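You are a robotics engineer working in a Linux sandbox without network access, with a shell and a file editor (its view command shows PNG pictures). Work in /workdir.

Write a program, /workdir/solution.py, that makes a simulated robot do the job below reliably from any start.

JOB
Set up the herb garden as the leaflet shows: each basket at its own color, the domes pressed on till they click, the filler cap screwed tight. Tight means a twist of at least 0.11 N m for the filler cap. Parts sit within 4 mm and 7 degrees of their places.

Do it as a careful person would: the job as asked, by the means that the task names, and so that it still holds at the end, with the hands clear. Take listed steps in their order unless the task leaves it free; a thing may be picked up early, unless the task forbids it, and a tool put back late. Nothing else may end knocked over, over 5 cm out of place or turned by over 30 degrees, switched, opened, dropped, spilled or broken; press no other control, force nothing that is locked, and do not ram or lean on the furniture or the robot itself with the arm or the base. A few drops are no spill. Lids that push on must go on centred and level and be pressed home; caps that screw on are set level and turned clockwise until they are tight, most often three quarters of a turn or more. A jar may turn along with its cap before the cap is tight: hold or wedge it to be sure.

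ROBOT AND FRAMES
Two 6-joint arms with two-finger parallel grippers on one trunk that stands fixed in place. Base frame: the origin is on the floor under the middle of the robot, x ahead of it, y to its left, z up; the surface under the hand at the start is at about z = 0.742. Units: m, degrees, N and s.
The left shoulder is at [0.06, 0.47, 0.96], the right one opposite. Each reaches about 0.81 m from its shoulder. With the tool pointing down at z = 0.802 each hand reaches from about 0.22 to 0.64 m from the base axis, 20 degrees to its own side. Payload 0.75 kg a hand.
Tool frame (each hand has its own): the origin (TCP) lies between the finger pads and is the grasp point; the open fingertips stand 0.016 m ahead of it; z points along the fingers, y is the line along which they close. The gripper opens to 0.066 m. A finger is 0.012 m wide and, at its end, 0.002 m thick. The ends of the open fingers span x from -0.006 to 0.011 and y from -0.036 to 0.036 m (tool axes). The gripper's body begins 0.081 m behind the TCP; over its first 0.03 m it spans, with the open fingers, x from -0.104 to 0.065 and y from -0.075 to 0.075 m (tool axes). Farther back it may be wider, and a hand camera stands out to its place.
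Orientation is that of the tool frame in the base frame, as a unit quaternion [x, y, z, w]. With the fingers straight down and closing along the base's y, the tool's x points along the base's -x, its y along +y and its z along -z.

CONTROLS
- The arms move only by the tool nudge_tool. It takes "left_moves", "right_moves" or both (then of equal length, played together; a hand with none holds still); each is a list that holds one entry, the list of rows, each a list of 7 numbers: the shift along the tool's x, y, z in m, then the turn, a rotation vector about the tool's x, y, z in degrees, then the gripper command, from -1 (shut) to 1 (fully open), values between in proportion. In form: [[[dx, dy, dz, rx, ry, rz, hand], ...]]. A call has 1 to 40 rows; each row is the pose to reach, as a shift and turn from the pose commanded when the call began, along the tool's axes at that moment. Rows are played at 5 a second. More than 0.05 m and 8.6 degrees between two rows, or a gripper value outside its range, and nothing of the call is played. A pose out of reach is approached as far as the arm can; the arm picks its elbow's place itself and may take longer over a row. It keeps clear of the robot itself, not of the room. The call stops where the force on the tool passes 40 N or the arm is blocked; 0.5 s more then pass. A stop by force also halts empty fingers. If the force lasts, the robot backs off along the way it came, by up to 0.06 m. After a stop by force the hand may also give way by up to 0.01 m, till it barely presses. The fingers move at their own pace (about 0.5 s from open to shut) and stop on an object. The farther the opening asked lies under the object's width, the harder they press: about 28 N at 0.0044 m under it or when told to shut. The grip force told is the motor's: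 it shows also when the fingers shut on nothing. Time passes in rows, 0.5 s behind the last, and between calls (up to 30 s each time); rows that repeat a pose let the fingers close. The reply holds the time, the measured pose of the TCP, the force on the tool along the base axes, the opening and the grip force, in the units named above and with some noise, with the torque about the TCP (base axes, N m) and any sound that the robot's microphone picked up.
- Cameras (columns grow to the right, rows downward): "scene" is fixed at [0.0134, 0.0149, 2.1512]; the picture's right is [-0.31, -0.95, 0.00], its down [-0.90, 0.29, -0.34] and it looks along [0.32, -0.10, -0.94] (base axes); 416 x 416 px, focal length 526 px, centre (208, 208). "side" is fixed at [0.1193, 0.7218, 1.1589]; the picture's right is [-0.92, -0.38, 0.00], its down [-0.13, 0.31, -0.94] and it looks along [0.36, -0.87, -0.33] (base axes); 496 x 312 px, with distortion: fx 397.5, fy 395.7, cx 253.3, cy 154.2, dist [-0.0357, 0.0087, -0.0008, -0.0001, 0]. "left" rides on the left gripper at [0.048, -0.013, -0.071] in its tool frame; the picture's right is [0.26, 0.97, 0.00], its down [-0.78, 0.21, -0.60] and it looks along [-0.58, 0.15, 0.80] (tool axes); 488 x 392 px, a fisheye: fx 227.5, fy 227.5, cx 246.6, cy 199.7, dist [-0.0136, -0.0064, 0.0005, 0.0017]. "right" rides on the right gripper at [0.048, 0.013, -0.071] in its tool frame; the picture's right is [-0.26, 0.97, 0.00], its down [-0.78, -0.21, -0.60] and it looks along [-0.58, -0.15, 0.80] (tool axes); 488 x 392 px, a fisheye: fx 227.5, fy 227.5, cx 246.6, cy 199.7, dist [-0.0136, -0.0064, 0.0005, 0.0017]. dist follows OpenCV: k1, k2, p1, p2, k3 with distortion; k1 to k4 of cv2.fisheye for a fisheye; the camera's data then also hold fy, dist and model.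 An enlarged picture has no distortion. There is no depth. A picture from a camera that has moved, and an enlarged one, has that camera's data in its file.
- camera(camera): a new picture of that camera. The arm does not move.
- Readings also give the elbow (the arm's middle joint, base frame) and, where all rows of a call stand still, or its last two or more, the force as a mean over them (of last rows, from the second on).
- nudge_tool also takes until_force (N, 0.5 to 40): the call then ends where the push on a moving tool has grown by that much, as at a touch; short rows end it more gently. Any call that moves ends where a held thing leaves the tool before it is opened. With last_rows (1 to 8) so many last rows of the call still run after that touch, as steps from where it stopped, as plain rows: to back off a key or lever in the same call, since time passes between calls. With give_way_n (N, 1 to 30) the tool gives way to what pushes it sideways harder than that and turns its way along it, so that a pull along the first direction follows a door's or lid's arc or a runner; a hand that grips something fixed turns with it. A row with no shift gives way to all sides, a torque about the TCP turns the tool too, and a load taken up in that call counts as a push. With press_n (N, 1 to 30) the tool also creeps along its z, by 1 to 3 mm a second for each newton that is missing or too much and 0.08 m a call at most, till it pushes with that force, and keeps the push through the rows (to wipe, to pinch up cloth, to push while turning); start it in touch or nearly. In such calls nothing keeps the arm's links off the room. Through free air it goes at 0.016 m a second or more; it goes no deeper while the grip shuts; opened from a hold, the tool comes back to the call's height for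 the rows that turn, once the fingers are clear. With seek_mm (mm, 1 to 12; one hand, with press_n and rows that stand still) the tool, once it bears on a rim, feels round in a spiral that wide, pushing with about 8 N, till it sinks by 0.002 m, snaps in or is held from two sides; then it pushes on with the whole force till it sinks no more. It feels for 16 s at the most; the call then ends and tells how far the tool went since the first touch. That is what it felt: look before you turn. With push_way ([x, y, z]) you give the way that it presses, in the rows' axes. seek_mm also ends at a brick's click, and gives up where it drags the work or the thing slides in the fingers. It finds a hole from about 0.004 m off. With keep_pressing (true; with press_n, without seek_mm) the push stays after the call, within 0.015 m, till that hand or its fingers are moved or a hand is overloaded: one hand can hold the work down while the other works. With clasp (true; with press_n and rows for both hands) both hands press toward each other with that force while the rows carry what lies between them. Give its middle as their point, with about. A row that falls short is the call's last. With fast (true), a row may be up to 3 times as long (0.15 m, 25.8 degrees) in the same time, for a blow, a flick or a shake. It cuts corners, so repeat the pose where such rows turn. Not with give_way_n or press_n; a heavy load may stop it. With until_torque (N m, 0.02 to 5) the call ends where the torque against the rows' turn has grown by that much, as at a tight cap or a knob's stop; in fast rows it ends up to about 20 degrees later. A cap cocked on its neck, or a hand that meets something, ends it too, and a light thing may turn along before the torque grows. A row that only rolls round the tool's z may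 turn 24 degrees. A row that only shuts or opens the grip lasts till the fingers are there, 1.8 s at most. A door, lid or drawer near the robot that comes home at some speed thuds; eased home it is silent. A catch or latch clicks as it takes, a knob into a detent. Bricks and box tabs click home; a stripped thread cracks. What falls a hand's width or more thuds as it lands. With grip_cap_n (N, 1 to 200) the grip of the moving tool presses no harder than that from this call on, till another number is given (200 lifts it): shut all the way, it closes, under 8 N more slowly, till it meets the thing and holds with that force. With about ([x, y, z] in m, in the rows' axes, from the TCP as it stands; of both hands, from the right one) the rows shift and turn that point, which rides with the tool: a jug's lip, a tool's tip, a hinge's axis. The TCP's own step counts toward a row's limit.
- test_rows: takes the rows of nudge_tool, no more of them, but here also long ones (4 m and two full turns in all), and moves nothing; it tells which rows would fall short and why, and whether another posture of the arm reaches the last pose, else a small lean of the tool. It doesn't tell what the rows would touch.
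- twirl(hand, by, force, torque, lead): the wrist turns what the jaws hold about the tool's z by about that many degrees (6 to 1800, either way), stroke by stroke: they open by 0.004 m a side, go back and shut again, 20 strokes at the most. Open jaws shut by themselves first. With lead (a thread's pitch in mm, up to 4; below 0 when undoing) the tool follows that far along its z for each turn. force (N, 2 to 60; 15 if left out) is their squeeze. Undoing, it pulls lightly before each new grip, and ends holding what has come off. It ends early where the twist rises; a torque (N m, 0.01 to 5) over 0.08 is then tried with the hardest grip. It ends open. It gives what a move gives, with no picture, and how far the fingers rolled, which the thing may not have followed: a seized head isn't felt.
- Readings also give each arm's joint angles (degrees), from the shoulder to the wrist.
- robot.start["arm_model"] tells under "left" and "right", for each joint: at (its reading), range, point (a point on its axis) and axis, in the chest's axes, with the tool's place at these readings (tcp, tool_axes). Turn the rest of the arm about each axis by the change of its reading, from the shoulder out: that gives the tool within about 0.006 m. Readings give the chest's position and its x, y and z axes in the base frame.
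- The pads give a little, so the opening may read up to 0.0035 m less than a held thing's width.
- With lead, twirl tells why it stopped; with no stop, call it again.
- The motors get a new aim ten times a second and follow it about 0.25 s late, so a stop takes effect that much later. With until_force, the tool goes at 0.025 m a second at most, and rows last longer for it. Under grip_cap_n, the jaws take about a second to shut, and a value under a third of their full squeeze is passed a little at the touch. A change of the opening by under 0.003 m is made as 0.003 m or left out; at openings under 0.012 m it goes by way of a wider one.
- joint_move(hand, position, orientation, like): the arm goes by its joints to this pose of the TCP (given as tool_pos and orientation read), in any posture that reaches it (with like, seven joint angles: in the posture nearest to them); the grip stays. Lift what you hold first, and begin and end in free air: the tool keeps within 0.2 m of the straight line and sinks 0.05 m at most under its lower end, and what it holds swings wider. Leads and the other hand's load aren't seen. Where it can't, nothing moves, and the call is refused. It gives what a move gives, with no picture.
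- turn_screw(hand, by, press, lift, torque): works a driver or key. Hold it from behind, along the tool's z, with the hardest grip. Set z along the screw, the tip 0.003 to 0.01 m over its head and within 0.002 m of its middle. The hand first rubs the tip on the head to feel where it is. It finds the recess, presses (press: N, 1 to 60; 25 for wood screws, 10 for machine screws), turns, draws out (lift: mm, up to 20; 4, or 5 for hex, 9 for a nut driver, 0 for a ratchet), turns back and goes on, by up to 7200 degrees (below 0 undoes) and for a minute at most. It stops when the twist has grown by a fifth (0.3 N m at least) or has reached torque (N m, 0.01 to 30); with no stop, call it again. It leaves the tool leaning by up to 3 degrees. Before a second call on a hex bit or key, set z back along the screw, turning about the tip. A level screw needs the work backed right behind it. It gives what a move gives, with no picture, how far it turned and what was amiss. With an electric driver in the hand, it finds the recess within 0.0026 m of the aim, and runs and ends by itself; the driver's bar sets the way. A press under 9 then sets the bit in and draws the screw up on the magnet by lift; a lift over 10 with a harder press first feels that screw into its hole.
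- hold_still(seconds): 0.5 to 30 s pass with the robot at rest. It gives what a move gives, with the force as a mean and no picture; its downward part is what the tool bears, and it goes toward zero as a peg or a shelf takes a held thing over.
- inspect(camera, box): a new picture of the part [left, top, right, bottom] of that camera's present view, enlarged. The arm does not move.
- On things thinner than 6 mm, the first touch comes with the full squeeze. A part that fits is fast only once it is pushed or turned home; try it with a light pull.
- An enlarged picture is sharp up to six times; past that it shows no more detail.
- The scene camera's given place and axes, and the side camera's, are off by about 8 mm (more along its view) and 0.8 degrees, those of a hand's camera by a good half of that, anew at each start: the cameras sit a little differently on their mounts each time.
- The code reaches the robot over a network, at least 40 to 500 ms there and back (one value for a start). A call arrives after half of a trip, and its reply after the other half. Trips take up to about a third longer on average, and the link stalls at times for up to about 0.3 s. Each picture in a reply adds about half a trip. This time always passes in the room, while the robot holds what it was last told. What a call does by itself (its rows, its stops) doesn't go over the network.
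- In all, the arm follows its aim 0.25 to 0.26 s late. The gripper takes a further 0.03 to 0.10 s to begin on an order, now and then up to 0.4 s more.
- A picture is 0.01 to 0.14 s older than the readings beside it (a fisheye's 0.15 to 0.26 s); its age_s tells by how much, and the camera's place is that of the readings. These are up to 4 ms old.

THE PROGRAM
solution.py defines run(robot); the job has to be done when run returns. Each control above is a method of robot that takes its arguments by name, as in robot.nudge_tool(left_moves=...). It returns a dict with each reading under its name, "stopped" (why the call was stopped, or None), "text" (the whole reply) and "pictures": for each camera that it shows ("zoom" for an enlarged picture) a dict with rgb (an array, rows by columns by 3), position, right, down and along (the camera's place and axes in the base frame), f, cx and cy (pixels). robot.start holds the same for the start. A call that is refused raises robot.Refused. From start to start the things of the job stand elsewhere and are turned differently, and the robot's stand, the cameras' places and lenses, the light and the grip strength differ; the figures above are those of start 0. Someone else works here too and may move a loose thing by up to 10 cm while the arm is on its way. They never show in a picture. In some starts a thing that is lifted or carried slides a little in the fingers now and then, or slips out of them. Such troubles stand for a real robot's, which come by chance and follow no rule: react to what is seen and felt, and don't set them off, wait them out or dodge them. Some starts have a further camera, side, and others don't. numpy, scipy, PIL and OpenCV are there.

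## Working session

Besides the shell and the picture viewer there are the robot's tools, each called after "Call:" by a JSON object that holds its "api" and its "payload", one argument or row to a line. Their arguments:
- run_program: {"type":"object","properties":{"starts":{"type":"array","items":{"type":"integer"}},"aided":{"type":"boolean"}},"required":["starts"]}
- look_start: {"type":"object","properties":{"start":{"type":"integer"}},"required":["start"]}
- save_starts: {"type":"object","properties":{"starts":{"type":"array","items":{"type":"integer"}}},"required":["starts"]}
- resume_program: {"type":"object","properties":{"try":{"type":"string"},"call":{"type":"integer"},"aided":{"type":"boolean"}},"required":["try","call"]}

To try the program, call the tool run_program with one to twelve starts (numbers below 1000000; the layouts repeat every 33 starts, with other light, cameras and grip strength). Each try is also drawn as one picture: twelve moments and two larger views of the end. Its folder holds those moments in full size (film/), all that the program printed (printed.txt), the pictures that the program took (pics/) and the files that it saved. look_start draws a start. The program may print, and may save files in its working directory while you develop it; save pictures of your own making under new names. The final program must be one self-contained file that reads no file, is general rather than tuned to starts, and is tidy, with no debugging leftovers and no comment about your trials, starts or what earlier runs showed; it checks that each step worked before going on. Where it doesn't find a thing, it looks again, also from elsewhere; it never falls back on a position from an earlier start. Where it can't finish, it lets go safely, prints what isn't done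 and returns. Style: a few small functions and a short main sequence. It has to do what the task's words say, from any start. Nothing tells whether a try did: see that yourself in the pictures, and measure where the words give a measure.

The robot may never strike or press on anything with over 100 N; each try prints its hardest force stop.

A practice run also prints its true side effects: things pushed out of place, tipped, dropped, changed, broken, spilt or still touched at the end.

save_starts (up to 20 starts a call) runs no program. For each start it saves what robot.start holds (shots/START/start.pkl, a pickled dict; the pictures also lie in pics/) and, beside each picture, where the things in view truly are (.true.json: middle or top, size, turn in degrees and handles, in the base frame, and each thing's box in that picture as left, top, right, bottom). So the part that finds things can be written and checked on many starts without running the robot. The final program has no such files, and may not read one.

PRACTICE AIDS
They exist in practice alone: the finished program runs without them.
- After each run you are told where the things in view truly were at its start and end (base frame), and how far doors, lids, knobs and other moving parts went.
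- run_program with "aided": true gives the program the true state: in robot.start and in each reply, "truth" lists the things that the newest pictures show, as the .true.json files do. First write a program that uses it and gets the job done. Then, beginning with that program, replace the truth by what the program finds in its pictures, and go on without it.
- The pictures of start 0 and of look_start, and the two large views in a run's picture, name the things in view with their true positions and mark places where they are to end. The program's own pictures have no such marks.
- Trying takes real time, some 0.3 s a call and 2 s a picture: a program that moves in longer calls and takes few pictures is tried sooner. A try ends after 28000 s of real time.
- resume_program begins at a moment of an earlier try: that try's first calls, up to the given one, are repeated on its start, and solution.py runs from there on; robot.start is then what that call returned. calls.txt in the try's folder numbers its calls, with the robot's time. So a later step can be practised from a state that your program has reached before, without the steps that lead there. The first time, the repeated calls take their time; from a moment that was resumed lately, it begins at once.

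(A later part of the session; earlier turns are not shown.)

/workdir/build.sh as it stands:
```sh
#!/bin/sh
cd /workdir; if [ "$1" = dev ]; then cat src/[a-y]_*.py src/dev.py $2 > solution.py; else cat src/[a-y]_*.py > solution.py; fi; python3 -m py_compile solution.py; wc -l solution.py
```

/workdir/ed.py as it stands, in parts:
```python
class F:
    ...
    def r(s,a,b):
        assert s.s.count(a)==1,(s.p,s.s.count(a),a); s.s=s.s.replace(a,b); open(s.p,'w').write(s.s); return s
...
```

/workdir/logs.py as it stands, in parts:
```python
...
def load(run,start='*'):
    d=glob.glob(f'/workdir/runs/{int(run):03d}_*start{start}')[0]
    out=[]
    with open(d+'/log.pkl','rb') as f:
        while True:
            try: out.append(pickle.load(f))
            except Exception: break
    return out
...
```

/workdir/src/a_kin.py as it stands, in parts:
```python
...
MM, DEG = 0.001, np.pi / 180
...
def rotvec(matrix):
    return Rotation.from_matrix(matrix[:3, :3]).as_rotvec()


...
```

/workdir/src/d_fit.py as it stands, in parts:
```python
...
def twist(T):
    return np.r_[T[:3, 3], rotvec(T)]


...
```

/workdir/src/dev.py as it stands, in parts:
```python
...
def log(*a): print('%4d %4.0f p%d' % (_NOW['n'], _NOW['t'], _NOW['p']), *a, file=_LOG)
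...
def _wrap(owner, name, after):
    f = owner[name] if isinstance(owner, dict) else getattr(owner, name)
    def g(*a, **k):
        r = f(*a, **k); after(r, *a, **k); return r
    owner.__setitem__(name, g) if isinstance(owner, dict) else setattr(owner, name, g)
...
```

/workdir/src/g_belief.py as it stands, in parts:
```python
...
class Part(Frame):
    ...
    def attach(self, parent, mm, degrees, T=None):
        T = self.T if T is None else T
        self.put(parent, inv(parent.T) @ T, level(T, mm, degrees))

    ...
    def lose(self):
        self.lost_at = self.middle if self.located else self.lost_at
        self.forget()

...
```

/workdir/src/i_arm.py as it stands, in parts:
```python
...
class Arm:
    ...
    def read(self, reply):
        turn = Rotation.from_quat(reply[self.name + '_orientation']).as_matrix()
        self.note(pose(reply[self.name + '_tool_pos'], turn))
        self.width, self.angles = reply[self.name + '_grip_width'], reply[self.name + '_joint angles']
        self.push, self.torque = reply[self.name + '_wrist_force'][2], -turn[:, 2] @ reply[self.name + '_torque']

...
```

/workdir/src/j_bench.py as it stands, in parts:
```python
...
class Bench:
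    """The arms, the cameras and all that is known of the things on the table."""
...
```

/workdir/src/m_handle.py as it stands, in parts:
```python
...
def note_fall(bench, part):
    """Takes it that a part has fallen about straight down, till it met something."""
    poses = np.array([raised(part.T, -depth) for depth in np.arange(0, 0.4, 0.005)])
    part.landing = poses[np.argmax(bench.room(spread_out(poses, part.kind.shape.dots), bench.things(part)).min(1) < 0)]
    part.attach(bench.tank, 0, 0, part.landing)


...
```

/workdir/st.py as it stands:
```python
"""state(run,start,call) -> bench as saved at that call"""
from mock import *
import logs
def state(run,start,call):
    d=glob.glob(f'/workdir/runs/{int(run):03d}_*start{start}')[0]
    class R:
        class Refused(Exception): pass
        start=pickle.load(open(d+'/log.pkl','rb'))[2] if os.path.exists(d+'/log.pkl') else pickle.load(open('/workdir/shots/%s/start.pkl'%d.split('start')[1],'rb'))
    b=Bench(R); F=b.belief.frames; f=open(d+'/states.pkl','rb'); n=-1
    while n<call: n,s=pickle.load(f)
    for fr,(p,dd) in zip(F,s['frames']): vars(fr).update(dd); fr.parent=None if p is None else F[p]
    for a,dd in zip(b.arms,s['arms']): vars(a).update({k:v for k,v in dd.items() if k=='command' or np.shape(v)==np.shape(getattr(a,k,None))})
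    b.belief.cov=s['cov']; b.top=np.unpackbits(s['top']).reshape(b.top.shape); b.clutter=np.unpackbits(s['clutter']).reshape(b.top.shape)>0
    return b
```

```bash
cd /workdir; python3 - <<'E'
from ed import F
f=F('m_handle')
f.r("    part.attach(bench.tank, 0, 0, part.landing)\n","    part.lose()\n")
f.r("            arm.load.lose()\n","            note_fall(bench, arm.load)\n")
E
cat ed.py; cut -c1-200 runs/051_start143/dev.txt | head -70; cat logs.py; cat src/dev.py
```

```text
class F:
    def __init__(s,name): s.p='/workdir/src/'+name+'.py'; s.s=open(s.p).read()
    def r(s,a,b):
        assert s.s.count(a)==1,(s.p,s.s.count(a),a); s.s=s.s.replace(a,b); open(s.p,'w').write(s.s); return s
    def between(s,a,b,new):
        i=s.s.index(a); j=s.s.index(b,i) if b else len(s.s); s.s=s.s[:i]+new+s.s[j:]; open(s.p,'w').write(s.s); return s
   0    0 p0    fit left - 0.96 132 m 1.86 [ 3.9 -1.  -1.7  0.  -0.1  0.4]
   0    0 p0    fit right - 0.97 132 m 1.82 [-8.2 -4.   8.5  0.   0.1  0.1]
   0    0 p0 STEP deck
   0    0 p0 PLAN deck [0.28 0.3 ] left tilt -20 width 0.012 stop None
   1  157 p0    travel left [0.3  0.31 0.81] miss [-0.43 -0.93 -0.5 ] q [-18.   6. 140. -43.  32. -76.]
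   2  157 p1    fit left deck 0.95 227 m 2.25 [-0.1  0.5  1.4 -0.2  0.1 -0. ]
   3  159 p1    line left miss [ 0.06 -0.92 -0.37] [ 0.04  0.31 -0.13] F [1.9, -0.1, 2.8] w 22.1 ()
   4  161 p1    line left miss [0.7  0.64 0.51] [-0.16  0.21  0.28] F [1.6, -0.8, 3.3] w 22.1 0
   5  161 p2    fit left deck 0.97 126 m 2.07 [-0.1 -0.2  1.  -0.1  0.1 -0. ]
   6  162 p2    grip (0, 28) w 11.5 24.3
   8  164 p3    fit left deck 0.91 117 m 1.97 [ 0.4  1.   0.  -0.2 -0.   0. ]
   9  167 p3    TEXT stopped in row 7 (left hand): the held thing left the tool; the commanded pose is now the measured one
   9  167 p3 TROUBLE stopped in row 7 (left hand): the held thing left the tool; the commanded pose is now the measured one
  10  169 p3    grip (0.01,) w 10.1 0.1
  13  176 p3    travel left [0.21 0.58 1.08] miss [-0.86  0.97  0.45] q [ 38. -32. 115.  -5.  98.   7.]
  15  176 p5    fit scene tank 0.82 183 m 1.70 [ 0.7  0.   0.4  0.   0.1 -0.1]
  25  185 p14    travel left [0.52 0.18 0.87] miss [-1.43 -1.1   0.58] q [-21.  29.  92. -45.  43.  80.]
  26  185 p15    fit left tank 0.97 44 m 1.10 [ 0.4  0.2  0.3  0.  -0.  -0. ]
  26  185 p15    fit left deck 0.19 229 m 0.42 [ 0.5 -2.2 -0.3 -1.6 -0.1  0.1]
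  27  188 p15    travel left [0.48 0.16 0.87] miss [ 0.18 -0.13 -2.76] q [-34.  23. 104.  -6.  20.   6.]
  28  188 p16    fit left tank 0.88 60 m 1.48 [ 0.5  0.5  0.4  0.1  0.1 -0.1]
  28  188 p16    fit left deck 0.27 202 m 0.64 [-2.3 -0.4 -4.5  4.   1.2  1. ]
  29  192 p16    travel left [0.47 0.12 0.87] miss [-0.52 -0.32  1.26] q [-47.  29.  92.  35.  42. -69.]
  30  192 p17    fit left tank 0.86 50 m 1.52 [-0.   0.3  0.   0.1  0.1  0. ]
  30  192 p17    fit left deck 0.30 254 m 1.01 [-0.8  0.9 -0.5 -1.2  2.5  2.3]
  30  192 p17 SWEEP
  31  195 p17    travel left [0.37 0.25 0.93] miss [ 0.2  -1.09  1.47] q [-33.  -3. 121.  -5.  43.   5.]
  33  198 p18    travel left [0.31 0.3  0.98] miss [0.53 1.11 1.29] q [-32. -29. 140.  -7.  35.   8.]
  35  204 p19    travel left [0.21 0.58 1.08] miss [-0.24 -0.76 -1.65] q [ 38. -32. 116.  -5.  98.   6.]
  36  206 p19    travel right [ 0.29 -0.58  0.98] miss [ 1.06 -1.56  2.89] q [-25.  -9. 116.   2.  84.   0.]
  38  209 p20    travel right [ 0.53 -0.55  0.98] miss [ 0.8   0.16 -1.58] q [-10.  35.  55.   2. 102.   0.]
  40  212 p21    travel right [ 0.51 -0.29  0.98] miss [-3.15  0.3   0.53] q [ 22.  33.  57.   2. 101.  -0.]
  42  216 p22    travel right [ 0.39 -0.12  0.98] miss [-0.51 -2.06  3.02] q [ 46.  34.  56.   2. 102.   0.]
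  44  219 p23    travel right [ 0.24 -0.15  0.98] miss [-0.31 -1.06 -5.36] q [60. 10. 95.  2. 87. -0.]
  46  223 p24    travel right [ 0.26 -0.35  0.98] miss [-0.29 -2.8   0.43] q [ 30. -16. 123.   2.  83.  -1.]
  48  227 p25    travel right [ 0.21 -0.58  1.08] miss [ 4.55 -2.28 -0.09] q [-36. -32. 115.   2.  97.  -1.]
  49  229 p25    travel left [0.29 0.58 0.98] miss [ 0.19 -0.38  1.65] q [ 26.  -9. 117.  -5.  84.   5.]
  51  233 p26    travel left [0.53 0.55 0.98] miss [-2.4  -0.35  0.26] q [ 11.  33.  57.  -5. 101.   5.]
  53  236 p27    travel left [0.5  0.29 0.98] miss [ 0.43 -0.12 -0.24] q [-20.  34.  56.  -5. 101.   5.]
  55  240 p28    travel left [0.39 0.12 0.98] miss [-0.33  0.16  0.52] q [-45.  34.  56.  -5. 101.   5.]
  57  244 p29    travel left [0.24 0.15 0.98] miss [ 1.01 -3.08 -7.63] q [-59.  10.  95.  -5.  87.   6.]
  59  248 p30    travel left [0.26 0.35 0.98] miss [1.81 1.33 0.66] q [-28. -15. 123.  -5.  84.   7.]
  61  254 p31    travel left [0.21 0.58 1.08] miss [-0.08 -0.87  0.95] q [ 38. -32. 115.  -5.  98.   7.]
  62  257 p31    travel right [ 0.3  -0.62  0.89] miss [3.49 0.93 3.57] q [-42.   8. 117.  19.  76.  35.]
  64  260 p32    travel right [ 0.54 -0.58  0.89] miss [-1.44 -1.45  1.37] q [-21.  45.  56.  21.  97.  48.]
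  66  264 p33    travel right [ 0.53 -0.3   0.89] miss [ 0.18 -2.24  1.3 ] q [12. 45. 56. 21. 96. 49.]
  68  267 p34    travel right [ 0.41 -0.12  0.89] miss [ 2.56 -3.92  0.79] q [36. 45. 56. 21. 97. 49.]
  70  270 p35    travel right [ 0.28 -0.15  0.89] miss [ 1.36 -2.08 -8.11] q [45. 25. 93. 20. 82. 40.]
  72  273 p36    travel right [ 0.29 -0.37  0.89] miss [-0.02 -2.76  2.1 ] q [ 10.   3. 124.  19.  75.  32.]
  74  277 p37    travel right [ 0.21 -0.58  1.08] miss [ 4.17 -1.59  1.12] q [-36. -32. 115.   2.  98.  -1.]
  75  280 p37    travel left [0.3  0.62 0.89] miss [ 0.44 -1.13 -1.6 ] q [ 44.   9. 117. -22.  75. -29.]
  77  284 p38    travel left [0.54 0.58 0.89] miss [-0.55 -1.32  2.61] q [ 21.  44.  57. -24.  97. -44.]
  79  287 p39    travel left [0.52 0.3  0.89] miss [0.65 0.4  0.39] q [-11.  45.  56. -24.  97. -45.]
  81  292 p40    travel left [0.41 0.12 0.89] miss [-2.77  0.53 -4.45] q [-36.  45.  57. -24.  96. -44.]
  83  295 p41    travel left [0.28 0.15 0.89] miss [ 0.81 -0.48  0.52] q [-45.  24.  93. -22.  82. -35.]
  85  298 p42    travel left [0.29 0.37 0.89] miss [ 0.19 -1.44 -1.61] q [ -9.   4. 123. -21.  75. -27.]
  87  302 p43    travel left [0.37 0.25 0.93] miss [ 0.04 -0.36  2.4 ] q [-33.  -3. 121.  -5.  43.   6.]
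  89  306 p44    travel left [0.31 0.3  0.98] miss [0.81 0.03 0.34] q [-32. -29. 140.  -7.  34.   8.]
  91  311 p45    travel left [0.21 0.58 1.08] miss [-1.84 -0.55 -0.5 ] q [ 38. -32. 116.  -5.  98.   8.]
  92  314 p45    travel right [ 0.29 -0.58  0.98] miss [-1.35  1.63  0.87] q [-25. -10. 117.   2.  84.   1.]
  94  317 p46    travel right [ 0.53 -0.55  0.98] miss [-0.39  0.95  1.85] q [-10.  34.  56.   2. 102.   1.]
  96  320 p47    travel right [ 0.51 -0.29  0.98] miss [-0.33 -1.19  1.54] q [ 21.  34.  56.   2. 101.   0.]
  98  323 p48    travel right [ 0.39 -0.12  0.98] miss [-1.11 -3.74 -0.78] q [ 46.  33.  57.   2. 101.   0.]
 100  326 p49    travel right [ 0.24 -0.15  0.98] miss [ 0.34 -3.04  1.79] q [59.  8. 95.  2. 88. -0.]
 102  330 p50    travel right [ 0.26 -0.35  0.98] miss [ 4.15  0.22 -2.36] q [ 30. -14. 122.   2.  84.  -0.]
 104  335 p51    travel right [ 0.21 -0.58  1.08] miss [3.93 0.   2.13] q [-36. -32. 115.   2.  98.  -1.]
 105  337 p51    travel left [0.29 0.58 0.98] miss [1.47 1.29 1.55] q [ 26.  -9. 116.  -5.  84.   5.]
 107  341 p52    travel left [0.53 0.55 0.98] miss [-2.35 -3.16  0.19] q [ 11.  33.  57.  -5. 101.   5.]
 109  344 p53    travel left [0.5  0.29 0.98] miss [ 1.84 -1.35  3.19] q [-20.  34.  55.  -5. 102.   5.]
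 111  348 p54    travel left [0.39 0.12 0.98] miss [-0.33 -2.76  6.21] q [-46.  33.  55.  -5. 101.   5.]
import pickle, glob
def load(run,start='*'):
    d=glob.glob(f'/workdir/runs/{int(run):03d}_*start{start}')[0]
    out=[]
    with open(d+'/log.pkl','rb') as f:
        while True:
            try: out.append(pickle.load(f))
            except Exception: break
    return out
def pics(L):
    """(note, kw, picture, last readings, truth)"""
    out=[]; note=(None,{}); last=L[0][2]
    for n,kw,r in L[1:]:
        if n.startswith('note:'): note=(n[5:],kw); continue
        if 'left_tool_pos' in r: last=r
        for p in r.get('pictures',{}).values(): out.append((note[0],note[1],p,last,r.get('truth')))
    return out


import pickle as _pickle, time as _time
np.set_printoptions(precision=2, suppress=True, linewidth=220)
_LOG = open('dev.txt', 'w', buffering=1); _NOW = {'t': 0, 'n': 0, 'p': 0}
def log(*a): print('%4d %4.0f p%d' % (_NOW['n'], _NOW['t'], _NOW['p']), *a, file=_LOG)
class Recorder:
    """dev only: logs every call and reply"""
    def __init__(self, robot):
        self._r = robot; self.start = robot.start; self.Refused = robot.Refused
        self._f = open('log.pkl', 'wb')
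        _pickle.dump(('start', {}, robot.start), self._f)
    def __getattr__(self, name):
        def call(**kw):
            r = getattr(self._r, name)(**kw)
            _NOW['n'] += 1; _NOW['t'] = r.get('t', _NOW['t']); _NOW['p'] += bool(r.get('pictures')); _NOW['r'] = r
            if r.get('truth'): _NOW['truth'] = r['truth']
            _pickle.dump((name, kw, r), self._f); self._f.flush()
            if not r.get('pictures'):
                for l in r['text'].split('\n'):
                    if l and not l.startswith(('t:', 'left_', 'right_', 'chest', 'left joints', 'right joints')): log('   TEXT', l)
            return r
        return call
_U6 = np.array([MM] * 3 + [DEG] * 3); _FITS = open('fits.pkl', 'wb')
def _wrap(owner, name, after):
    f = owner[name] if isinstance(owner, dict) else getattr(owner, name)
    def g(*a, **k):
        r = f(*a, **k); after(r, *a, **k); return r
    owner.__setitem__(name, g) if isinstance(owner, dict) else setattr(owner, name, g)
_accept = Bench.accept
def _acc(bench, r, *a):
    name = getattr(r.frame, 'name', '-')
    if r.count:
        log('   fit', r.view.camera.name, name, '%.2f' % r.share, r.count, 'm %.2f' % r.merit, (twist(inv(r.frame.T) @ r.view.T @ r.T) / _U6).round(1))
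        _pickle.dump((r.view.number, name, r.share, r.pixels, r.found), _FITS); _FITS.flush()
    return _accept(bench, r, *a)
Bench.accept = _acc
_wrap(View, '__init__', lambda r, v, *a: setattr(v, 'number', _NOW['p']))
_wrap(Arm, 'line', lambda r, arm, T, *a, **k: log('   line', arm.name, 'miss', (arm.tool.T - T)[:3, 3] / MM, rotvec(arm.tool.T @ inv(T)) / DEG, 'F', _NOW['r'][arm.name + '_wrist_force'], 'w %.1f' % (arm.width / MM), k.get('push', a)))
_wrap(globals(), 'travel', lambda r, b, arm, T: log('   travel', arm.name, T[:3, 3], 'miss', (arm.tool.T - T)[:3, 3] / MM, 'q', (arm.joints.read / DEG).round()))
_wrap(globals(), 'plan', lambda r, b, part, goal: log('PLAN', part.name, part.T[:2, 3], r[0].name, 'tilt %.0f' % (np.arctan2(-(part.T @ r[2])[2, 0], -(part.T @ r[2])[2, 2]) / DEG), 'width', r[1].width, 'stop', None if r[3] is None else r[3][:2, 3]))
_wrap(globals(), 'bring', lambda r, b, arm, seat: _NOW.update(seat=seat))
_wrap(globals(), 'lower', lambda r, b, arm, P, *a: log(' LOWER %.0f' % ((apply(P[-1], arm.load.kind.feet) - apply(_NOW['seat'].T, arm.load.kind.feet))[:, 2].mean() / MM), 'beside %.1f above %.1f' % (r[0] / MM, misfit(arm.load, _NOW['seat'].T)[1] / MM), (twist(inv(_NOW['seat'].T) @ arm.load.T) / _U6).round(1), a))
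_wrap(globals(), 'install', lambda r, b, part, seat: r and log('PLACED', part.name, (twist(inv(seat.T) @ part.T) / _U6).round(1)))
_wrap(Trouble, '__init__', lambda r, t, *a: log('TROUBLE', *a))
_wrap(Arm, 'follow', lambda r, arm, *a, **k: k.get('push') == 4 and log('   twist %.2f F' % arm.torque, _NOW['r'][arm.name + '_wrist_force'], 'z %.1f w %.1f' % (arm.tool.T[2, 3] / MM, arm.width / MM)))
_wrap(globals(), 'stroke', lambda r, arm, cap, *a: log(' STROKE', np.int32(r), (twist(cap.local) / _U6).round(1)))
_wrap(globals(), 'sink', lambda r, b, arm, seat: log(' FALL %.1f' % (r / MM), 'room %.1f' % (b.hand_room(arm.tool.T, arm.width, [(seat.holder.kind.shape, seat.holder.T)]) / MM)))
_wrap(globals(), 'label_colours', lambda r, b: log('LABELS', r))
_wrap(globals(), 'find_again', lambda r, b, part, *a: log('FOUND', part.name, getattr(part.parent, 'name', 'table'), part.middle, part.T[2, :3]))
_wrap(Arm, 'grip', lambda r, arm, *a: log('   grip', a, 'w %.1f' % (arm.width / MM), _NOW['r'][arm.name + '_grasp_force']))
def _state(r, b, *a):
    for arm in b.arms: log('ARM', arm.name, arm.joints.zero / DEG, np.sqrt(np.diag(b.belief.cov)[arm.joints.slot]) / DEG, twist(inv(arm.foot) @ arm.shoulder.T) / _U6)
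    log('table', twist(b.table.T) / _U6, 'missing', [p.name for p in b.parts if not p.parent])
    _pickle.dump([(p.name, p.T if p.parent else None) for p in b.parts], open('found.pkl', 'wb'))
_wrap(globals(), 'look_around', _state)
_OBS = open('obs.pkl', 'wb'); _ob = Bench.observe
def _observe(b, view, part):
    d = dict(p=view.number, part=b.parts.index(part), name=part.name, cam=view.camera.name, held=any(a.load is part for a in b.arms), doubt=b.doubt(view, part), jolt=part.jolt(), guess=inv(view.T) @ part.T,
             width=([round(a.width / MM) for a in b.arms if a.camera is view.camera] + [66])[0], local=view.camera.local.copy())
    ok = _ob(b, view, part); d.update(ok=ok, poses=[np.float32(inv(view.T) @ p.T) if p.located else None for p in b.parts], camT=view.T); _pickle.dump(d, _OBS); _OBS.flush(); return ok
Bench.observe = _observe
import copy as _copy
_STATES = open('states.pkl', 'wb')
def _save(b):
    F = b.belief.frames; plain = lambda o: {k: _copy.deepcopy(v) for k, v in vars(o).items() if isinstance(v, (np.ndarray, float, int))}
    _pickle.dump((_NOW['n'], dict(frames=[(F.index(f.parent) if f.parent else None, plain(f)) for f in F], cov=b.belief.cov,
                 arms=[plain(a) for a in b.arms], top=np.packbits(b.top), clutter=np.packbits(b.clutter))), _STATES); _STATES.flush()
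def _first(folder):
    try: return _pickle.load(open(folder + '/log.pkl', 'rb'))[2]
    except OSError: return _pickle.load(open('/workdir/shots/%s/start.pkl' % folder.split('start')[1], 'rb'))
def _load(robot, folder, call):
    start = robot.start; robot.start = _first(folder)
    b = Bench(robot); F = b.belief.frames; f = open(folder + '/states.pkl', 'rb'); n = -1
    while n != call: n, s = _pickle.load(f)
    for fr, (p, d) in zip(F, s['frames']): vars(fr).update(d); fr.parent = None if p is None else F[p]
    for a, d in zip(b.arms, s['arms']): vars(a).update({k: v for k, v in d.items() if k == 'command' or np.shape(v) == np.shape(getattr(a, k, None))})
    b.belief.cov = s['cov']; b.top = np.unpackbits(s['top']).reshape(b.top.shape)
    b.clutter = np.unpackbits(s.get('clutter', 0 * s['top'])).reshape(b.top.shape) > 0
    return b
_attempt0 = attempt
def attempt(work, bench, *a):
    _save(bench); log('STEP', a[0].name); return _attempt0(work, bench, *a)
_run = run
def run(robot):
    t = _time.process_time()
    try: _run(Recorder(robot))
    finally: log('END cpu %.0f' % (_time.process_time() - t))
```

```bash
cd /workdir; cat > x6.py <<'E'
_wrap(globals(), 'note_fall', lambda r, b, part: log('LANDING', twist(part.landing) / _U6, part.landing[:3, 3]))
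_wrap(Bench, 'perches', lambda r, b, v, part: part.landing is not None and log('PERCH', [(t[1][:3, 3], rotvec(t[1]) / DEG) for t in r]))
_wf = wide_fit
def wide_fit(view, part, *a):
    f = _wf(view, part, *a)
    if a[-1] == 40: log('   wide', part.name, 'p', view.number, '%.2f' % f.share, f.count, (view.T @ f.T)[:3, 3], rotvec(view.T @ f.T) / DEG)
    return f
E
./res.sh 049_start143 74 1 x6.py; cat src/d_fit.py
```

```text
2226 solution.py


# ---------------------------------------------------------------- fitting outlines

def twist(T):
    return np.r_[T[:3, 3], rotvec(T)]


def moved(T, step):
    """The pose T after a small shift and turn along its own axes."""
    return T @ pose(step[:3], step[3:])


def carry(T):
    """Takes a small shift and turn in T's axes into those of the frame that T is given in."""
    A = np.zeros((6, 6))
    A[:3, :3] = A[3:, 3:] = T[:3, :3]
    A[:3, 3:] = np.cross(T[:3, 3], T[:3, :3].T).T
    return A


def spread(mm, degrees):
    """Covariance of a pose from its standard deviations."""
    return np.diag(np.r_[np.broadcast_to(mm, 3) * MM, np.broadcast_to(degrees, 3) * DEG] ** 2)


def slopes(view, points, normals, T):
    """How far each edge point moves along its normal, in pixels, for each small change of T."""
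    local = apply(T, points)
    shifts = view.project(local[:, None] + 1e-5 * T[:3, :3].T) - view.project(local)[:, None]
    linear = (shifts * normals[:, None]).sum(2) / 1e-5
    return np.hstack([linear, np.cross(points, linear)])


def search(view, edges, T, cov):
    """The pose within the spread cov around T at which most edge points lie on a colour step."""
    edges = edges[::len(edges) // 150 + 1]
    pixels, normals = view.outline(edges, T)
    root = np.linalg.cholesky(cov + 1e-14 * np.eye(6))
    J = slopes(view, edges[:, :3], normals, T) @ root
    reach = int(np.clip(3.5 * np.linalg.norm(J, axis=1).max() + 3, 4, 70))
    offsets, strengths = view.steps(pixels, normals, edges[:, 9], reach)
    marks = np.sqrt(np.clip((strengths - 0.5) / 4, 0, 1)).astype(np.float32)
    _, sizes, axes = np.linalg.svd(J / np.sqrt(len(J)), full_matrices=False)
    rows, rng = np.arange(len(edges)), np.random.default_rng(0)
    best, width, count = np.zeros((1, 6)), np.inf, 3000
    for blur in np.maximum(sizes[0] / np.array([5, 8, 14, 25, 50]), 0.7):
        soft = np.minimum(cv2.GaussianBlur(marks, (0, 1), 2 * blur) * 5 * blur, 1)
        soft = soft - 0.5 * np.minimum(cv2.GaussianBlur(marks, (0, 1), 8 * blur) * 5 * blur, 1)
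        noise = rng.standard_normal((count, len(sizes))) * np.minimum(width / (sizes + 1e-9), 1.2 if count > 1500 else 0.4)
        tries = np.vstack([best, best[rng.integers(len(best), size=count)] + noise @ axes])
        columns = np.clip((2 * tries @ J.T + marks.shape[1] / 2).astype(int), 0, marks.shape[1] - 1)
        scores = soft[rows, columns].mean(1) - 0.004 * (tries ** 2).sum(1)
        best, width, count = tries[np.argsort(-scores)[:30]], blur, 1000
    return moved(T, root @ best[0])


def stretches(pixels, normals):
    """How much of the outline each edge point stands for; edges that fall together count once."""
    gaps = pixels - pixels[:, None]
    in_line = (np.abs((gaps * normals[:, None]).sum(2)) < 1.5) & (np.abs(normals @ normals.T) > 0.9)
    return 1 / (in_line * np.exp(-(gaps ** 2).sum(2) / 128)).sum(1)


class Fit:
    """Pose T of a part in a camera, found from a guess with the spread cov.

    share is the part of its outline that was found; edges that are faint or lost in glare are hardly missed. merit
    ranks fits of one part in one picture. info is the inverse covariance that the picture alone gives, pull the step
    from T to the picture's own best pose, times info.
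    """

    def __init__(self, view, frame, edges_at, guess, cov):
        self.view, self.frame, self.T = view, frame, guess
        self.share, self.merit, self.count, self.middle = 0.0, -np.inf, 0, np.zeros(3)
        edges = edges_at(guess)
        if len(edges) < 8:
            return
        T, prior = search(view, edges, guess, cov), np.linalg.inv(cov + 1e-14 * np.eye(6))
        for reach in (3, 2, 1.2):
            edges = edges_at(T)
            if len(edges) < 8:
                return
            pixels, normals = view.outline(edges, T)
            J = slopes(view, edges[:, :3], normals, T)
            grain = np.hypot(0.45, 0.2 * MM * np.linalg.norm(J[:, :3], axis=1))
            offsets, strengths = view.steps(pixels, normals, edges[:, 9], 3 * reach * grain.max())
            rows, step = np.arange(len(edges)), np.zeros(6)
            for _ in range(3):
                gaps = (offsets - (J @ step)[:, None]) / grain[:, None]
                pick = (np.minimum(strengths, 7) * np.exp(-0.25 * (gaps / reach) ** 2)).argmax(1)
                gap, clear = gaps[rows, pick], np.clip(strengths[rows, pick] - 0.5, 0, 1)
                weights = clear / (1 + (gap / reach) ** 2) ** 2 / grain ** 2 * min(0.5, 40 / len(edges))
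                info, pull = J.T @ (J * weights[:, None]), J.T @ (weights * offsets[rows, pick])
                step = np.linalg.solve(info + prior, pull + prior @ twist(inv(T) @ guess))
            T = moved(T, step)
        self.T, self.info, self.pull, self.count = T, info, pull - info @ step, len(edges)
        self.pixels, self.middle, self.found = pixels, edges[:, :3].mean(0), clear * (np.abs(gap) < 2)
        faint, glaring = np.abs(edges[:, 9]) > 1, view.sample(pixels).min(1) > 240
        lengths = stretches(pixels, normals) * np.maximum(self.found, np.select([faint, glaring], [0.01, 0.2], 1))
        hits = np.sqrt(np.clip((strengths[rows, pick] - 0.5) / 4, 1e-6, 1)) * np.exp(-(gap / 1.7) ** 2)
        self.share, self.merit = self.found @ lengths / lengths.sum(), np.log(hits @ lengths / np.sqrt(lengths.sum()) + 1e-9)


def wide_fit(view, frame, edges_at, cov, tries):
    """The best fit from several starts within a spread that is too wide for one; a far one has less merit."""
    def worth(fit):
        off = twist(inv(guess) @ fit.T)
        return fit.merit - 0.05 * np.sqrt(off @ np.linalg.solve(cov, off))
    guess = inv(view.T) @ frame.T
    edges = edges_at(guess)
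    fits = [Fit(view, frame, lambda T: edges[::len(edges) // 300 + 1], moved(guess, step * (k > 0)), cov)
            for k, step in enumerate(np.random.default_rng(0).multivariate_normal(np.zeros(6), cov * tries / 40, tries))]
    fit = Fit(view, frame, edges_at, max(fits, key=worth).T, cov / 16)
    fit.merit = worth(fit)
    return fit
```

Call:
{"api": "resume_program", "payload": {
  "try": "049_start143",
  "call": 74
}}

```text
start 143: the program ran to its end; ended at 205 s after 32 calls; force stops 0; side effects: none; picture: runs/052_start143/film.png
truly, at the start (base frame, m): herb garden tank middle [0.548, 0.122, 0.767], turned -79.0 degrees; garden pump middle [0.388, -0.085, 0.757], turned -74.0 degrees; herb garden deck middle [0.276, 0.302, 0.75], turned -86.0 degrees; green pod basket middle [0.387, -0.25, 0.759], turned -78.0 degrees; peat sponge middle [0.445, -0.097, 0.762], turned -144.0 degrees; yellow pod basket middle [0.299, 0.083, 0.759], turned -139.0 degrees; peat sponge middle [0.379, 0.066, 0.762], turned -106.0 degrees; blue pod basket middle [0.387, -0.16, 0.759], turned -96.0 degrees; peat sponge middle [0.525, -0.068, 0.762], turned 164.0 degrees; purple pod basket middle [0.311, -0.116, 0.759], turned -116.0 degrees; peat sponge middle [0.584, -0.079, 0.762], turned 146.0 degrees; orange pod basket middle [0.31, 0.016, 0.759], turned -76.0 degrees; peat sponge middle [0.33, -0.191, 0.762], turned 131.0 degrees; lamp post middle [0.383, -0.36, 0.742], turned -57.0 degrees; grow lamp middle [0.647, -0.284, 0.75], turned 162.0 degrees; filler cap middle [0.499, -0.154, 0.743], turned 95.0 degrees
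truly, at the end (base frame, m): herb garden tank middle [0.548, 0.122, 0.767], turned -79.0 degrees; garden pump middle [0.547, 0.193, 0.763], turned 102.0 degrees; herb garden deck middle [0.537, 0.121, 0.81], turned -79.0 degrees; green pod basket middle [0.387, -0.25, 0.759], turned -78.0 degrees; peat sponge middle [0.445, -0.097, 0.762], turned -144.0 degrees; yellow pod basket middle [0.299, 0.083, 0.759], turned -139.0 degrees; peat sponge middle [0.379, 0.066, 0.762], turned -106.0 degrees; blue pod basket middle [0.387, -0.16, 0.759], turned -96.0 degrees; peat sponge middle [0.525, -0.068, 0.762], turned 164.0 degrees; purple pod basket middle [0.311, -0.116, 0.759], turned -116.0 degrees; peat sponge middle [0.584, -0.079, 0.762], turned 146.0 degrees; orange pod basket middle [0.31, 0.016, 0.759], turned -76.0 degrees; peat sponge middle [0.33, -0.191, 0.762], turned 131.0 degrees; lamp post middle [0.383, -0.36, 0.742], turned -57.0 degrees; grow lamp middle [0.647, -0.284, 0.75], turned 162.0 degrees; filler cap middle [0.499, -0.154, 0.743], turned 95.0 degrees
/workdir/runs/049_start143 74
```

```bash
cd /workdir; cut -c1-200 runs/052_start143/dev.txt | head -70; cat runs/052_start143/printed.txt; diff <(sed -n 1,2200p runs/051_start143/solution.py) <(sed -n 1,2200p solution.py) | head -120
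```

```text
   0    0 p0    fit left - 0.96 132 m 1.86 [ 3.9 -1.  -1.7  0.  -0.1  0.4]
   0    0 p0    fit right - 0.97 132 m 1.82 [-8.2 -4.   8.5  0.   0.1  0.1]
   0    0 p0 STEP deck
   0    0 p0 PLAN deck [0.28 0.3 ] left tilt -20 width 0.012 stop None
   1  157 p0    travel left [0.3  0.31 0.81] miss [-0.77 -0.85 -0.6 ] q [-18.   6. 141. -44.  32. -76.]
   2  157 p1    fit left deck 0.92 229 m 2.23 [-0.1  0.4  1.4 -0.2  0.1 -0. ]
   3  159 p1    line left miss [ 0.23 -0.42 -0.57] [ 0.02  0.33 -0.07] F [-0.6, 0.7, 2.9] w 22.1 ()
   4  161 p1    line left miss [ 0.5  -0.24  0.51] [-0.16  0.15 -0.07] F [1.2, -0.9, 2.6] w 22.1 0
   5  161 p2    fit left deck 0.95 128 m 2.05 [ 0.1 -0.1  0.7 -0.1  0.1  0. ]
   6  162 p2    grip (0, 28) w 11.5 23.9
   8  164 p3    fit left deck 0.92 115 m 1.98 [-0.2  0.5  0.3 -0.3 -0.2 -0.1]
   9  168 p3    travel left [0.56 0.13 0.86] miss [-0.53 -0.64  4.16] q [ -27.   49.   53.  -21.   67. -120.]
  10  168 p4    fit left deck 0.90 115 m 1.92 [-0.1  0.   0.1  0.1 -0.1  0. ]
  10  168 p4    fit left tank 1.00 27 m 1.11 [ 0.2  0.1  0.  -0.   0.  -0.1]
  11  174 p4    travel right [ 0.57 -0.19  0.91] miss [-0.35 -1.34  2.53] q [  11.   48.   62.   65.   78. -105.]
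  13  174 p6    fit left deck 0.92 115 m 1.93 [ 0.  -0.  -0.   0.1 -0.  -0. ]
  13  174 p6    fit left tank 1.00 27 m 1.11 [ 0.  -0.1 -0.   0.   0.  -0. ]
  14  174 p7    fit right tank 0.67 60 m 1.42 [ 0.6 -0.5 -1.1 -0.1 -0.2 -0.4]
  14  174 p7    fit right pump 0.65 36 m 0.55 [ 0.3  1.3  0.4  0.   0.  -0.2]
  14  174 p7    fit right deck 0.89 287 m 2.25 [ 0.5  0.1 -2.4  0.4  0.1 -0.2]
  15  177 p7    line left miss [ 0.11 -0.16 -0.7 ] [-0.08  0.31  0.09] F [-1.9, 0.7, 0.7] w 11.5 (None,)
  16  177 p8    fit left deck 0.91 115 m 1.99 [-0.1  0.1  0.4 -0.  -0.   0. ]
  16  177 p8    fit left tank 1.00 22 m 1.05 [ 0.  -0.3 -0.1  0.   0.   0. ]
  17  177 p9    fit right tank 0.80 52 m 1.35 [-0.1 -0.3  0.  -0.1 -0.   0.1]
  17  177 p9    fit right deck 0.86 289 m 2.22 [ 0.6  0.2 -0.9  0.2 -0.  -0.2]
  17  177 p9  LOWER 15 beside 0.5 above 16.1 [ 2.8  2.8 14.1  2.2 -0.6  0.2] ()
  18  180 p9    line left miss [ 1.47 -0.63  1.2 ] [-0.11 -0.33  0.08] F [2.7, -2.0, 0.7] w 11.5 (0,)
  19  181 p9    line left miss [ 1.29 -2.19  2.23] [-0.4  -0.68  0.2 ] F [14.6, -9.6, -5.1] w 11.5 (0,)
  20  183 p9    line left miss [ 1.57 -1.94  2.47] [-0.2  -0.32  0.32] F [-10.8, 4.6, -2.4] w 11.5 (0,)
  21  184 p9    line left miss [ 0.42  0.02 -0.06] [ 0.01 -0.14  0.31] F [-11.9, 5.8, -1.1] w 11.5 (0,)
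  22  184 p10    fit left deck 0.96 116 m 2.03 [ 0.   0.1  0.3  0.1 -0.1  0.1]
  22  184 p10    fit left tank 1.00 29 m 1.21 [-0.2 -0.3 -0.1  0.  -0.1  0.1]
  23  184 p11    fit right tank 0.82 73 m 1.50 [ 0.   0.1 -0.7 -0.4 -0.2  0.1]
  23  184 p11    fit right deck 0.89 288 m 2.28 [ 0.6 -0.1 -0.6  0.2 -0.  -0.2]
  23  184 p11  LOWER 0 beside 1.6 above 0.9 [ 0.   0.9  0.8  0.1 -0.   0.3] (0,)
  23  184 p11  FALL 0.0 room 14.2
  24  187 p11    grip (0.0215,) w 21.6 0.0
  26  189 p12    fit left tank 1.00 26 m 1.04 [ 0.   0.2 -0.  -0.1 -0.   0. ]
  26  189 p12    fit left deck 0.93 180 m 2.13 [-0.1 -1.8 -4.4 -0.3  0.2  0. ]
  26  189 p12 PLACED deck [-0.1  0.9 -0.3 -0.   0.   0.3]
  31  199 p12    travel left [0.21 0.58 1.08] miss [ 2.89 -0.32 -0.08] q [ 37. -32. 115.  -5.  97.   6.]
  32  205 p12    travel right [ 0.21 -0.58  1.08] miss [-2.17  0.27  1.12] q [-37. -33. 116.   2.  98.  -2.]
  32  205 p12 END cpu 3
/workdir/runs/049_start143 74 
793c793
<     missed the poses at which it was sought in vain."""
---
>     missed the poses at which it was sought in vain. landing is about where it came down after a fall."""
797c797
<         self.tried, self.missed, self.lost_at = [], [], None
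---
>         self.tried, self.missed, self.lost_at, self.landing = [], [], None, None
1266a1267,1284
>     def trial(self, views, part, wary, score, T, aslant=0.1):
>         """Tries a part at a pose on the table. Returns what that is worth, the fit and what was tried."""
>         part.attach(self.table, (4, 4, 0.1), (0.1, 0.1, 5), self.table.T @ T)
>         fit = self.fit(best_view(views, part), part)
>         surprise = part.surprise(wary) + 0.3 * covers(self.clutter, part.middle)
>         part.forget()
>         return (fit.share > 0.5) * (score + fit.share - surprise), fit, score, T, aslant
> 
>     def perches(self, views, part):
>         """The pose, if one shows, at which a fallen part lies aslant on other things."""
>         if part.landing is None:
>             return []
>         part.attach(self.table, (25, 25, 15), (8, 8, 10), part.landing)
>         view = best_view(views, part)
>         fit = wide_fit(view, part, lambda T: self.edges(view, part, T), self.doubt(view, part), 40)
>         part.forget()
>         return [(0.45, inv(self.table.T) @ view.T @ fit.T, 10)] if fit.share > 0.75 and fit.count > 40 else []
> 
1270,1275c1288
<         def trial(score, T):
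<             part.attach(self.table, (4, 4, 0.1), (0.1, 0.1, 5), self.table.T @ T)
<             fit = self.fit(max(views, key=lambda view: view.margin(apply(part.T, part.kind.shape.corners()))), part)
<             surprise = part.surprise(wary) + 0.3 * covers(self.clutter, part.middle)
<             return (fit.share > 0.5) * (score + fit.share - surprise), score, T, fit
<         chart, fits = TableMap(views, self), []
---
>         chart, found = TableMap(views, self), []
1278,1279c1291,1293
<             trials = [trial(*candidate) for candidate in sum((chart.candidates(part, rest)[:6] for rest in rests), [])]
<             worth, score, T, fit = max(trials, key=itemgetter(0), default=(0,) * 4)
---
>             candidates = sum((chart.candidates(part, rest)[:6] for rest in rests), self.perches(views, part))
>             trials = [self.trial(views, part, wary, *candidate) for candidate in candidates]
>             worth, fit, score, T, aslant = max(trials, key=itemgetter(0), default=(0,) * 5)
1281,1283c1295,1297
<                 trials += [trial(score - 0.15, pose(T[:3, 3]) @ U @ pose(turn=T[:3, :3])) for U in turns(18)]
<                 worth, score, T, fit = max(trials, key=itemgetter(0))
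<             part.forget()
---
>                 trials += [self.trial(views, part, wary, score - 0.15, pose(T[:3, 3]) @ U @ pose(turn=T[:3, :3]), aslant)
>                            for U in turns(18)]
>                 worth, fit, score, T, aslant = max(trials, key=itemgetter(0))
1286,1288c1300,1302
<                 fits.append((fit, T))
<         for fit, T in fits:
<             fit.frame.attach(self.table, (100, 100, 0.1), (0.1, 0.1, 20), self.table.T @ T)
---
>                 found.append((fit, T, aslant))
>         for fit, T, aslant in found:
>             fit.frame.attach(self.table, (100, 100, aslant), (aslant, aslant, 20), self.table.T @ T)
1324a1339,1342
> def best_view(views, part):
>     return max(views, key=lambda view: view.margin(apply(part.T, part.kind.shape.corners())))
> 
> 
1683c1701
<     arm.load, arm.hold = part, grip
---
>     arm.load, arm.hold, part.landing = part, grip, None
1852a1871,1877
> def note_fall(bench, part):
>     """Takes it that a part has fallen about straight down, till it met something."""
>     poses = np.array([raised(part.T, -depth) for depth in np.arange(0, 0.4, 0.005)])
>     part.landing = poses[np.argmax(bench.room(spread_out(poses, part.kind.shape.dots), bench.things(part)).min(1) < 0)]
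>     part.lose()
> 
> 
1857c1882
<             arm.load.lose()
---
>             note_fall(bench, arm.load)
2176,2199d2200
<         if not _glob.glob(d + '/found.pkl'): continue
<         for l in lines:
<             w = l.split()
<             if abs(float(calls[int(w[0]) - 1].split()[1]) - robot.start['t']) < 0.051:
<                 s = _pickle.load(open(d + '/log.pkl', 'rb'))[2]
<                 if np.allclose(s['chest position'], robot.start.get('chest position', s['chest position']), atol=2e-3): return d, int(w[0]), w[4]
< def _run(robot):
<     d, call, name = _which(robot); print(d, call, name); bench = _load(robot, d, call); count = _COUNT
<     try:
<         for part, seat in steps(bench):
<             if part.parent is not seat.holder or (part is bench.deck and count < _COUNT):
<                 attempt(install, bench, part, seat); count -= 1
<                 if not count: break
<     except Trouble as t: print('Stopped', t)
<     withdraw(bench)
< def left_to_right(parts):
<     return sorted(parts, key=lambda part: (not isinstance(part.parent, Part), -part.T[1, 3]))
< _COUNT=1
< _which=lambda r: ('/workdir/runs/049_start143', 74, '')
< _sweep = sweep
< def sweep(bench, parts):
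<     _save(bench); log('SWEEP'); 
<     try: _sweep(bench, parts)
<     except Trouble: raise SystemExit
```

```bash
cd /workdir; ./build.sh; head -30 mock.py; cat > t.py <<'E'
from st import *
import time
b=state(51,143,30); L=logs.load(51,143)
print(b.deck.lost_at)
calls=[(n,kw,r) for n,kw,r in L[1:]]
P=[(i+1,n,kw,list(r['pictures'].values())[0]) for i,(n,kw,r) in enumerate(calls) if r.get('pictures')]
for k,p in enumerate(P[:20]): print(k+1,p[:3])
E
python3 t.py
```

```text
2106 solution.py
"""kinematic mock: ideal arms, faked perception"""
import os; os.environ["OPENBLAS_NUM_THREADS"]="1"; os.environ["OMP_NUM_THREADS"]="1"
import glob, sys, pickle, lay as LAY, time, traceback
for _f in sorted(glob.glob('/workdir/src/[a-y]_*.py')): exec(compile(open(_f).read(),_f,'exec'))
np.set_printoptions(precision=2,suppress=True,linewidth=220)
def truth_poses(things):
    out={}
    for t in things:
        n=t['name']; key={'herb garden tank':'tank','garden pump':'pump','herb garden deck':'deck','peat sponge':'sponge','lamp post':'post','grow lamp':'lamp','filler cap':'filler cap'}.get(n,n.replace(' pod',''))
        T=pose((*t['centre'][:2],t['foot_top_z'][0]),Z*t['yaw']*DEG)
        if key=='tank': T=T@pose((0,-.0125,0))
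        if key=='post': T=T@POST.rests[0]
        out.setdefault(key,[]).append(T)
    return out
class Mock:
    class Refused(Exception): pass
    def __init__(self,i):
        self.start=pickle.load(open(f'/workdir/shots/{i}/start.pkl','rb')); s=self.start; self.t=0; self.n=0; self.p=0
        self.cmd={a:pose(s[a+'_tool_pos'],Rotation.from_quat(s[a+'_orientation']).as_matrix()) for a in ('left','right')}
        self.mount={a:inv(self.cmd[a])@View(s['pictures'][a],None).given for a in self.cmd}
        self.foot={a:pose((.06,y,.96)) for a,y in (('left',.47),('right',-.47))}
        self.q={a:joints_for(inv(self.foot[a])@self.cmd[a]) for a in self.cmd}; self.w={a:.066 for a in self.cmd}; self.stop_w={a:0 for a in self.cmd}
    def T(self,a): return self.foot[a]@chain(self.q[a])[6]
    def go(self,a,T):
        c=joints_for(inv(self.foot[a])@T); assert np.isfinite(c).all(),'command out of reach'
        g=weight(chain(c)); mid=c-LAG[:,0]-LAG[:,1]*g; band=LAG[:,2]+LAG[:,3]*abs(g)
        self.q[a]=np.clip(self.q[a],mid-band,mid+band); self.cmd[a]=T
    def reply(self):
        r={'stopped':None,'text':'','t':self.t}; self.n+=1
        for a in self.cmd:Traceback (most recent call last):
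  File "/workdir/t.py", line 3, in <module>
    b=state(51,143,30); L=logs.load(51,143)
  File "/workdir/st.py", line 9, in state
    b=Bench(R); F=b.belief.frames; f=open(d+'/states.pkl','rb'); n=-1
  File "/workdir/src/j_bench.py", line 14, in __init__
    self.scene = Camera(link, 'scene', belief, None, View(robot.start['pictures']['scene'], None).given,
                                                          ~~~~~~~~~~~~~~~~~~~~~~~^^^^^^^^^
KeyError: 'scene'
```

```bash
cd /workdir; python3 - <<'E'
s=open('st.py').read()
s=s.replace("    b=Bench(R);","    if 'scene' not in R.start['pictures']: R.start=pickle.load(open('/workdir/shots/%s/start.pkl'%d.split('start')[1],'rb'))\n    b=Bench(R);")
open('st.py','w').write(s)
E
python3 t.py; cat src/c_view.py | head -50
```

```text
[0.4  0.23 0.86]
1 (2, 'camera', {'camera': 'left'})
2 (5, 'camera', {'camera': 'left'})
3 (8, 'camera', {'camera': 'left'})
4 (14, 'camera', {'camera': 'scene'})
5 (15, 'inspect', {'camera': 'scene', 'box': [163, 131, 380, 348]})
6 (16, 'camera', {'camera': 'scene'})
7 (17, 'inspect', {'camera': 'scene', 'box': [0, 104, 208, 312]})
8 (18, 'inspect', {'camera': 'scene', 'box': [0, 208, 208, 416]})
9 (19, 'inspect', {'camera': 'scene', 'box': [104, 0, 312, 208]})
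10 (20, 'inspect', {'camera': 'scene', 'box': [104, 104, 312, 312]})
11 (21, 'inspect', {'camera': 'scene', 'box': [104, 208, 312, 416]})
12 (22, 'inspect', {'camera': 'scene', 'box': [208, 0, 416, 208]})
13 (23, 'inspect', {'camera': 'scene', 'box': [208, 104, 416, 312]})
14 (24, 'inspect', {'camera': 'scene', 'box': [208, 208, 416, 416]})
15 (26, 'camera', {'camera': 'left'})
16 (28, 'camera', {'camera': 'left'})
17 (30, 'camera', {'camera': 'left'})
18 (32, 'camera', {'camera': 'left'})
19 (34, 'camera', {'camera': 'left'})
20 (37, 'camera', {'camera': 'right'})


# ---------------------------------------------------------------- pictures

def contrast(slope):
    return np.sqrt(slope.mean(-1) ** 2 + 2 * slope.var(-1))


class View:
    """A picture with its lens and the camera's pose as the robot gives it."""

    def __init__(self, picture, camera, whole=None):
        self.rgb = np.asarray(picture['rgb'], np.float32)
        self.size = np.array(self.rgb.shape[1::-1])
        self.f = np.array([picture['f'], picture.get('fy', picture['f'])])
        self.centre = np.array([picture['cx'], picture['cy']]) - 0.5
        self.fisheye = picture['dist'] if picture.get('model') == 'fisheye' else None
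        axes = np.column_stack([picture['right'], picture['down'], picture['along']])
        self.given = pose(picture['position'], Rotation.from_matrix(axes).as_matrix())
        self.camera, self.aim = camera, inv((whole or self).given) @ self.given

    @property
    def T(self):
        return self.camera.T @ self.aim

    def pixels(self, points):
        """Pixels of points in the base frame."""
        return self.project(apply(inv(self.T), points))

    def project(self, points):
        """Pixels of points in the camera's frame."""
        flat, depth = points[..., :2], points[..., 2:]
        if self.fisheye is None:
            return self.centre + self.f * flat / np.maximum(depth, 1e-3)
        r = np.hypot(flat[..., :1], flat[..., 1:]) + 1e-12
        angle = np.arctan2(r, depth)
        return self.centre + self.f * flat * (self.bend(angle) * angle / r)

    def bend(self, angle):
        k, square = self.fisheye, np.minimum(angle, 1.4) ** 2
        return 1 + square * (k[0] + square * (k[1] + square * (k[2] + square * k[3])))

    def rays(self, pixels):
        flat = (np.asarray(pixels, float) - self.centre) / self.f
        if self.fisheye is None:
            return unit(np.concatenate([flat, np.ones_like(flat[..., :1])], -1))
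        angle = r = np.linalg.norm(flat, axis=-1, keepdims=True) + 1e-12
        for _ in range(4):
            angle = r / self.bend(angle)
        return np.concatenate([flat / r * np.sin(angle), np.cos(angle)], -1)
```

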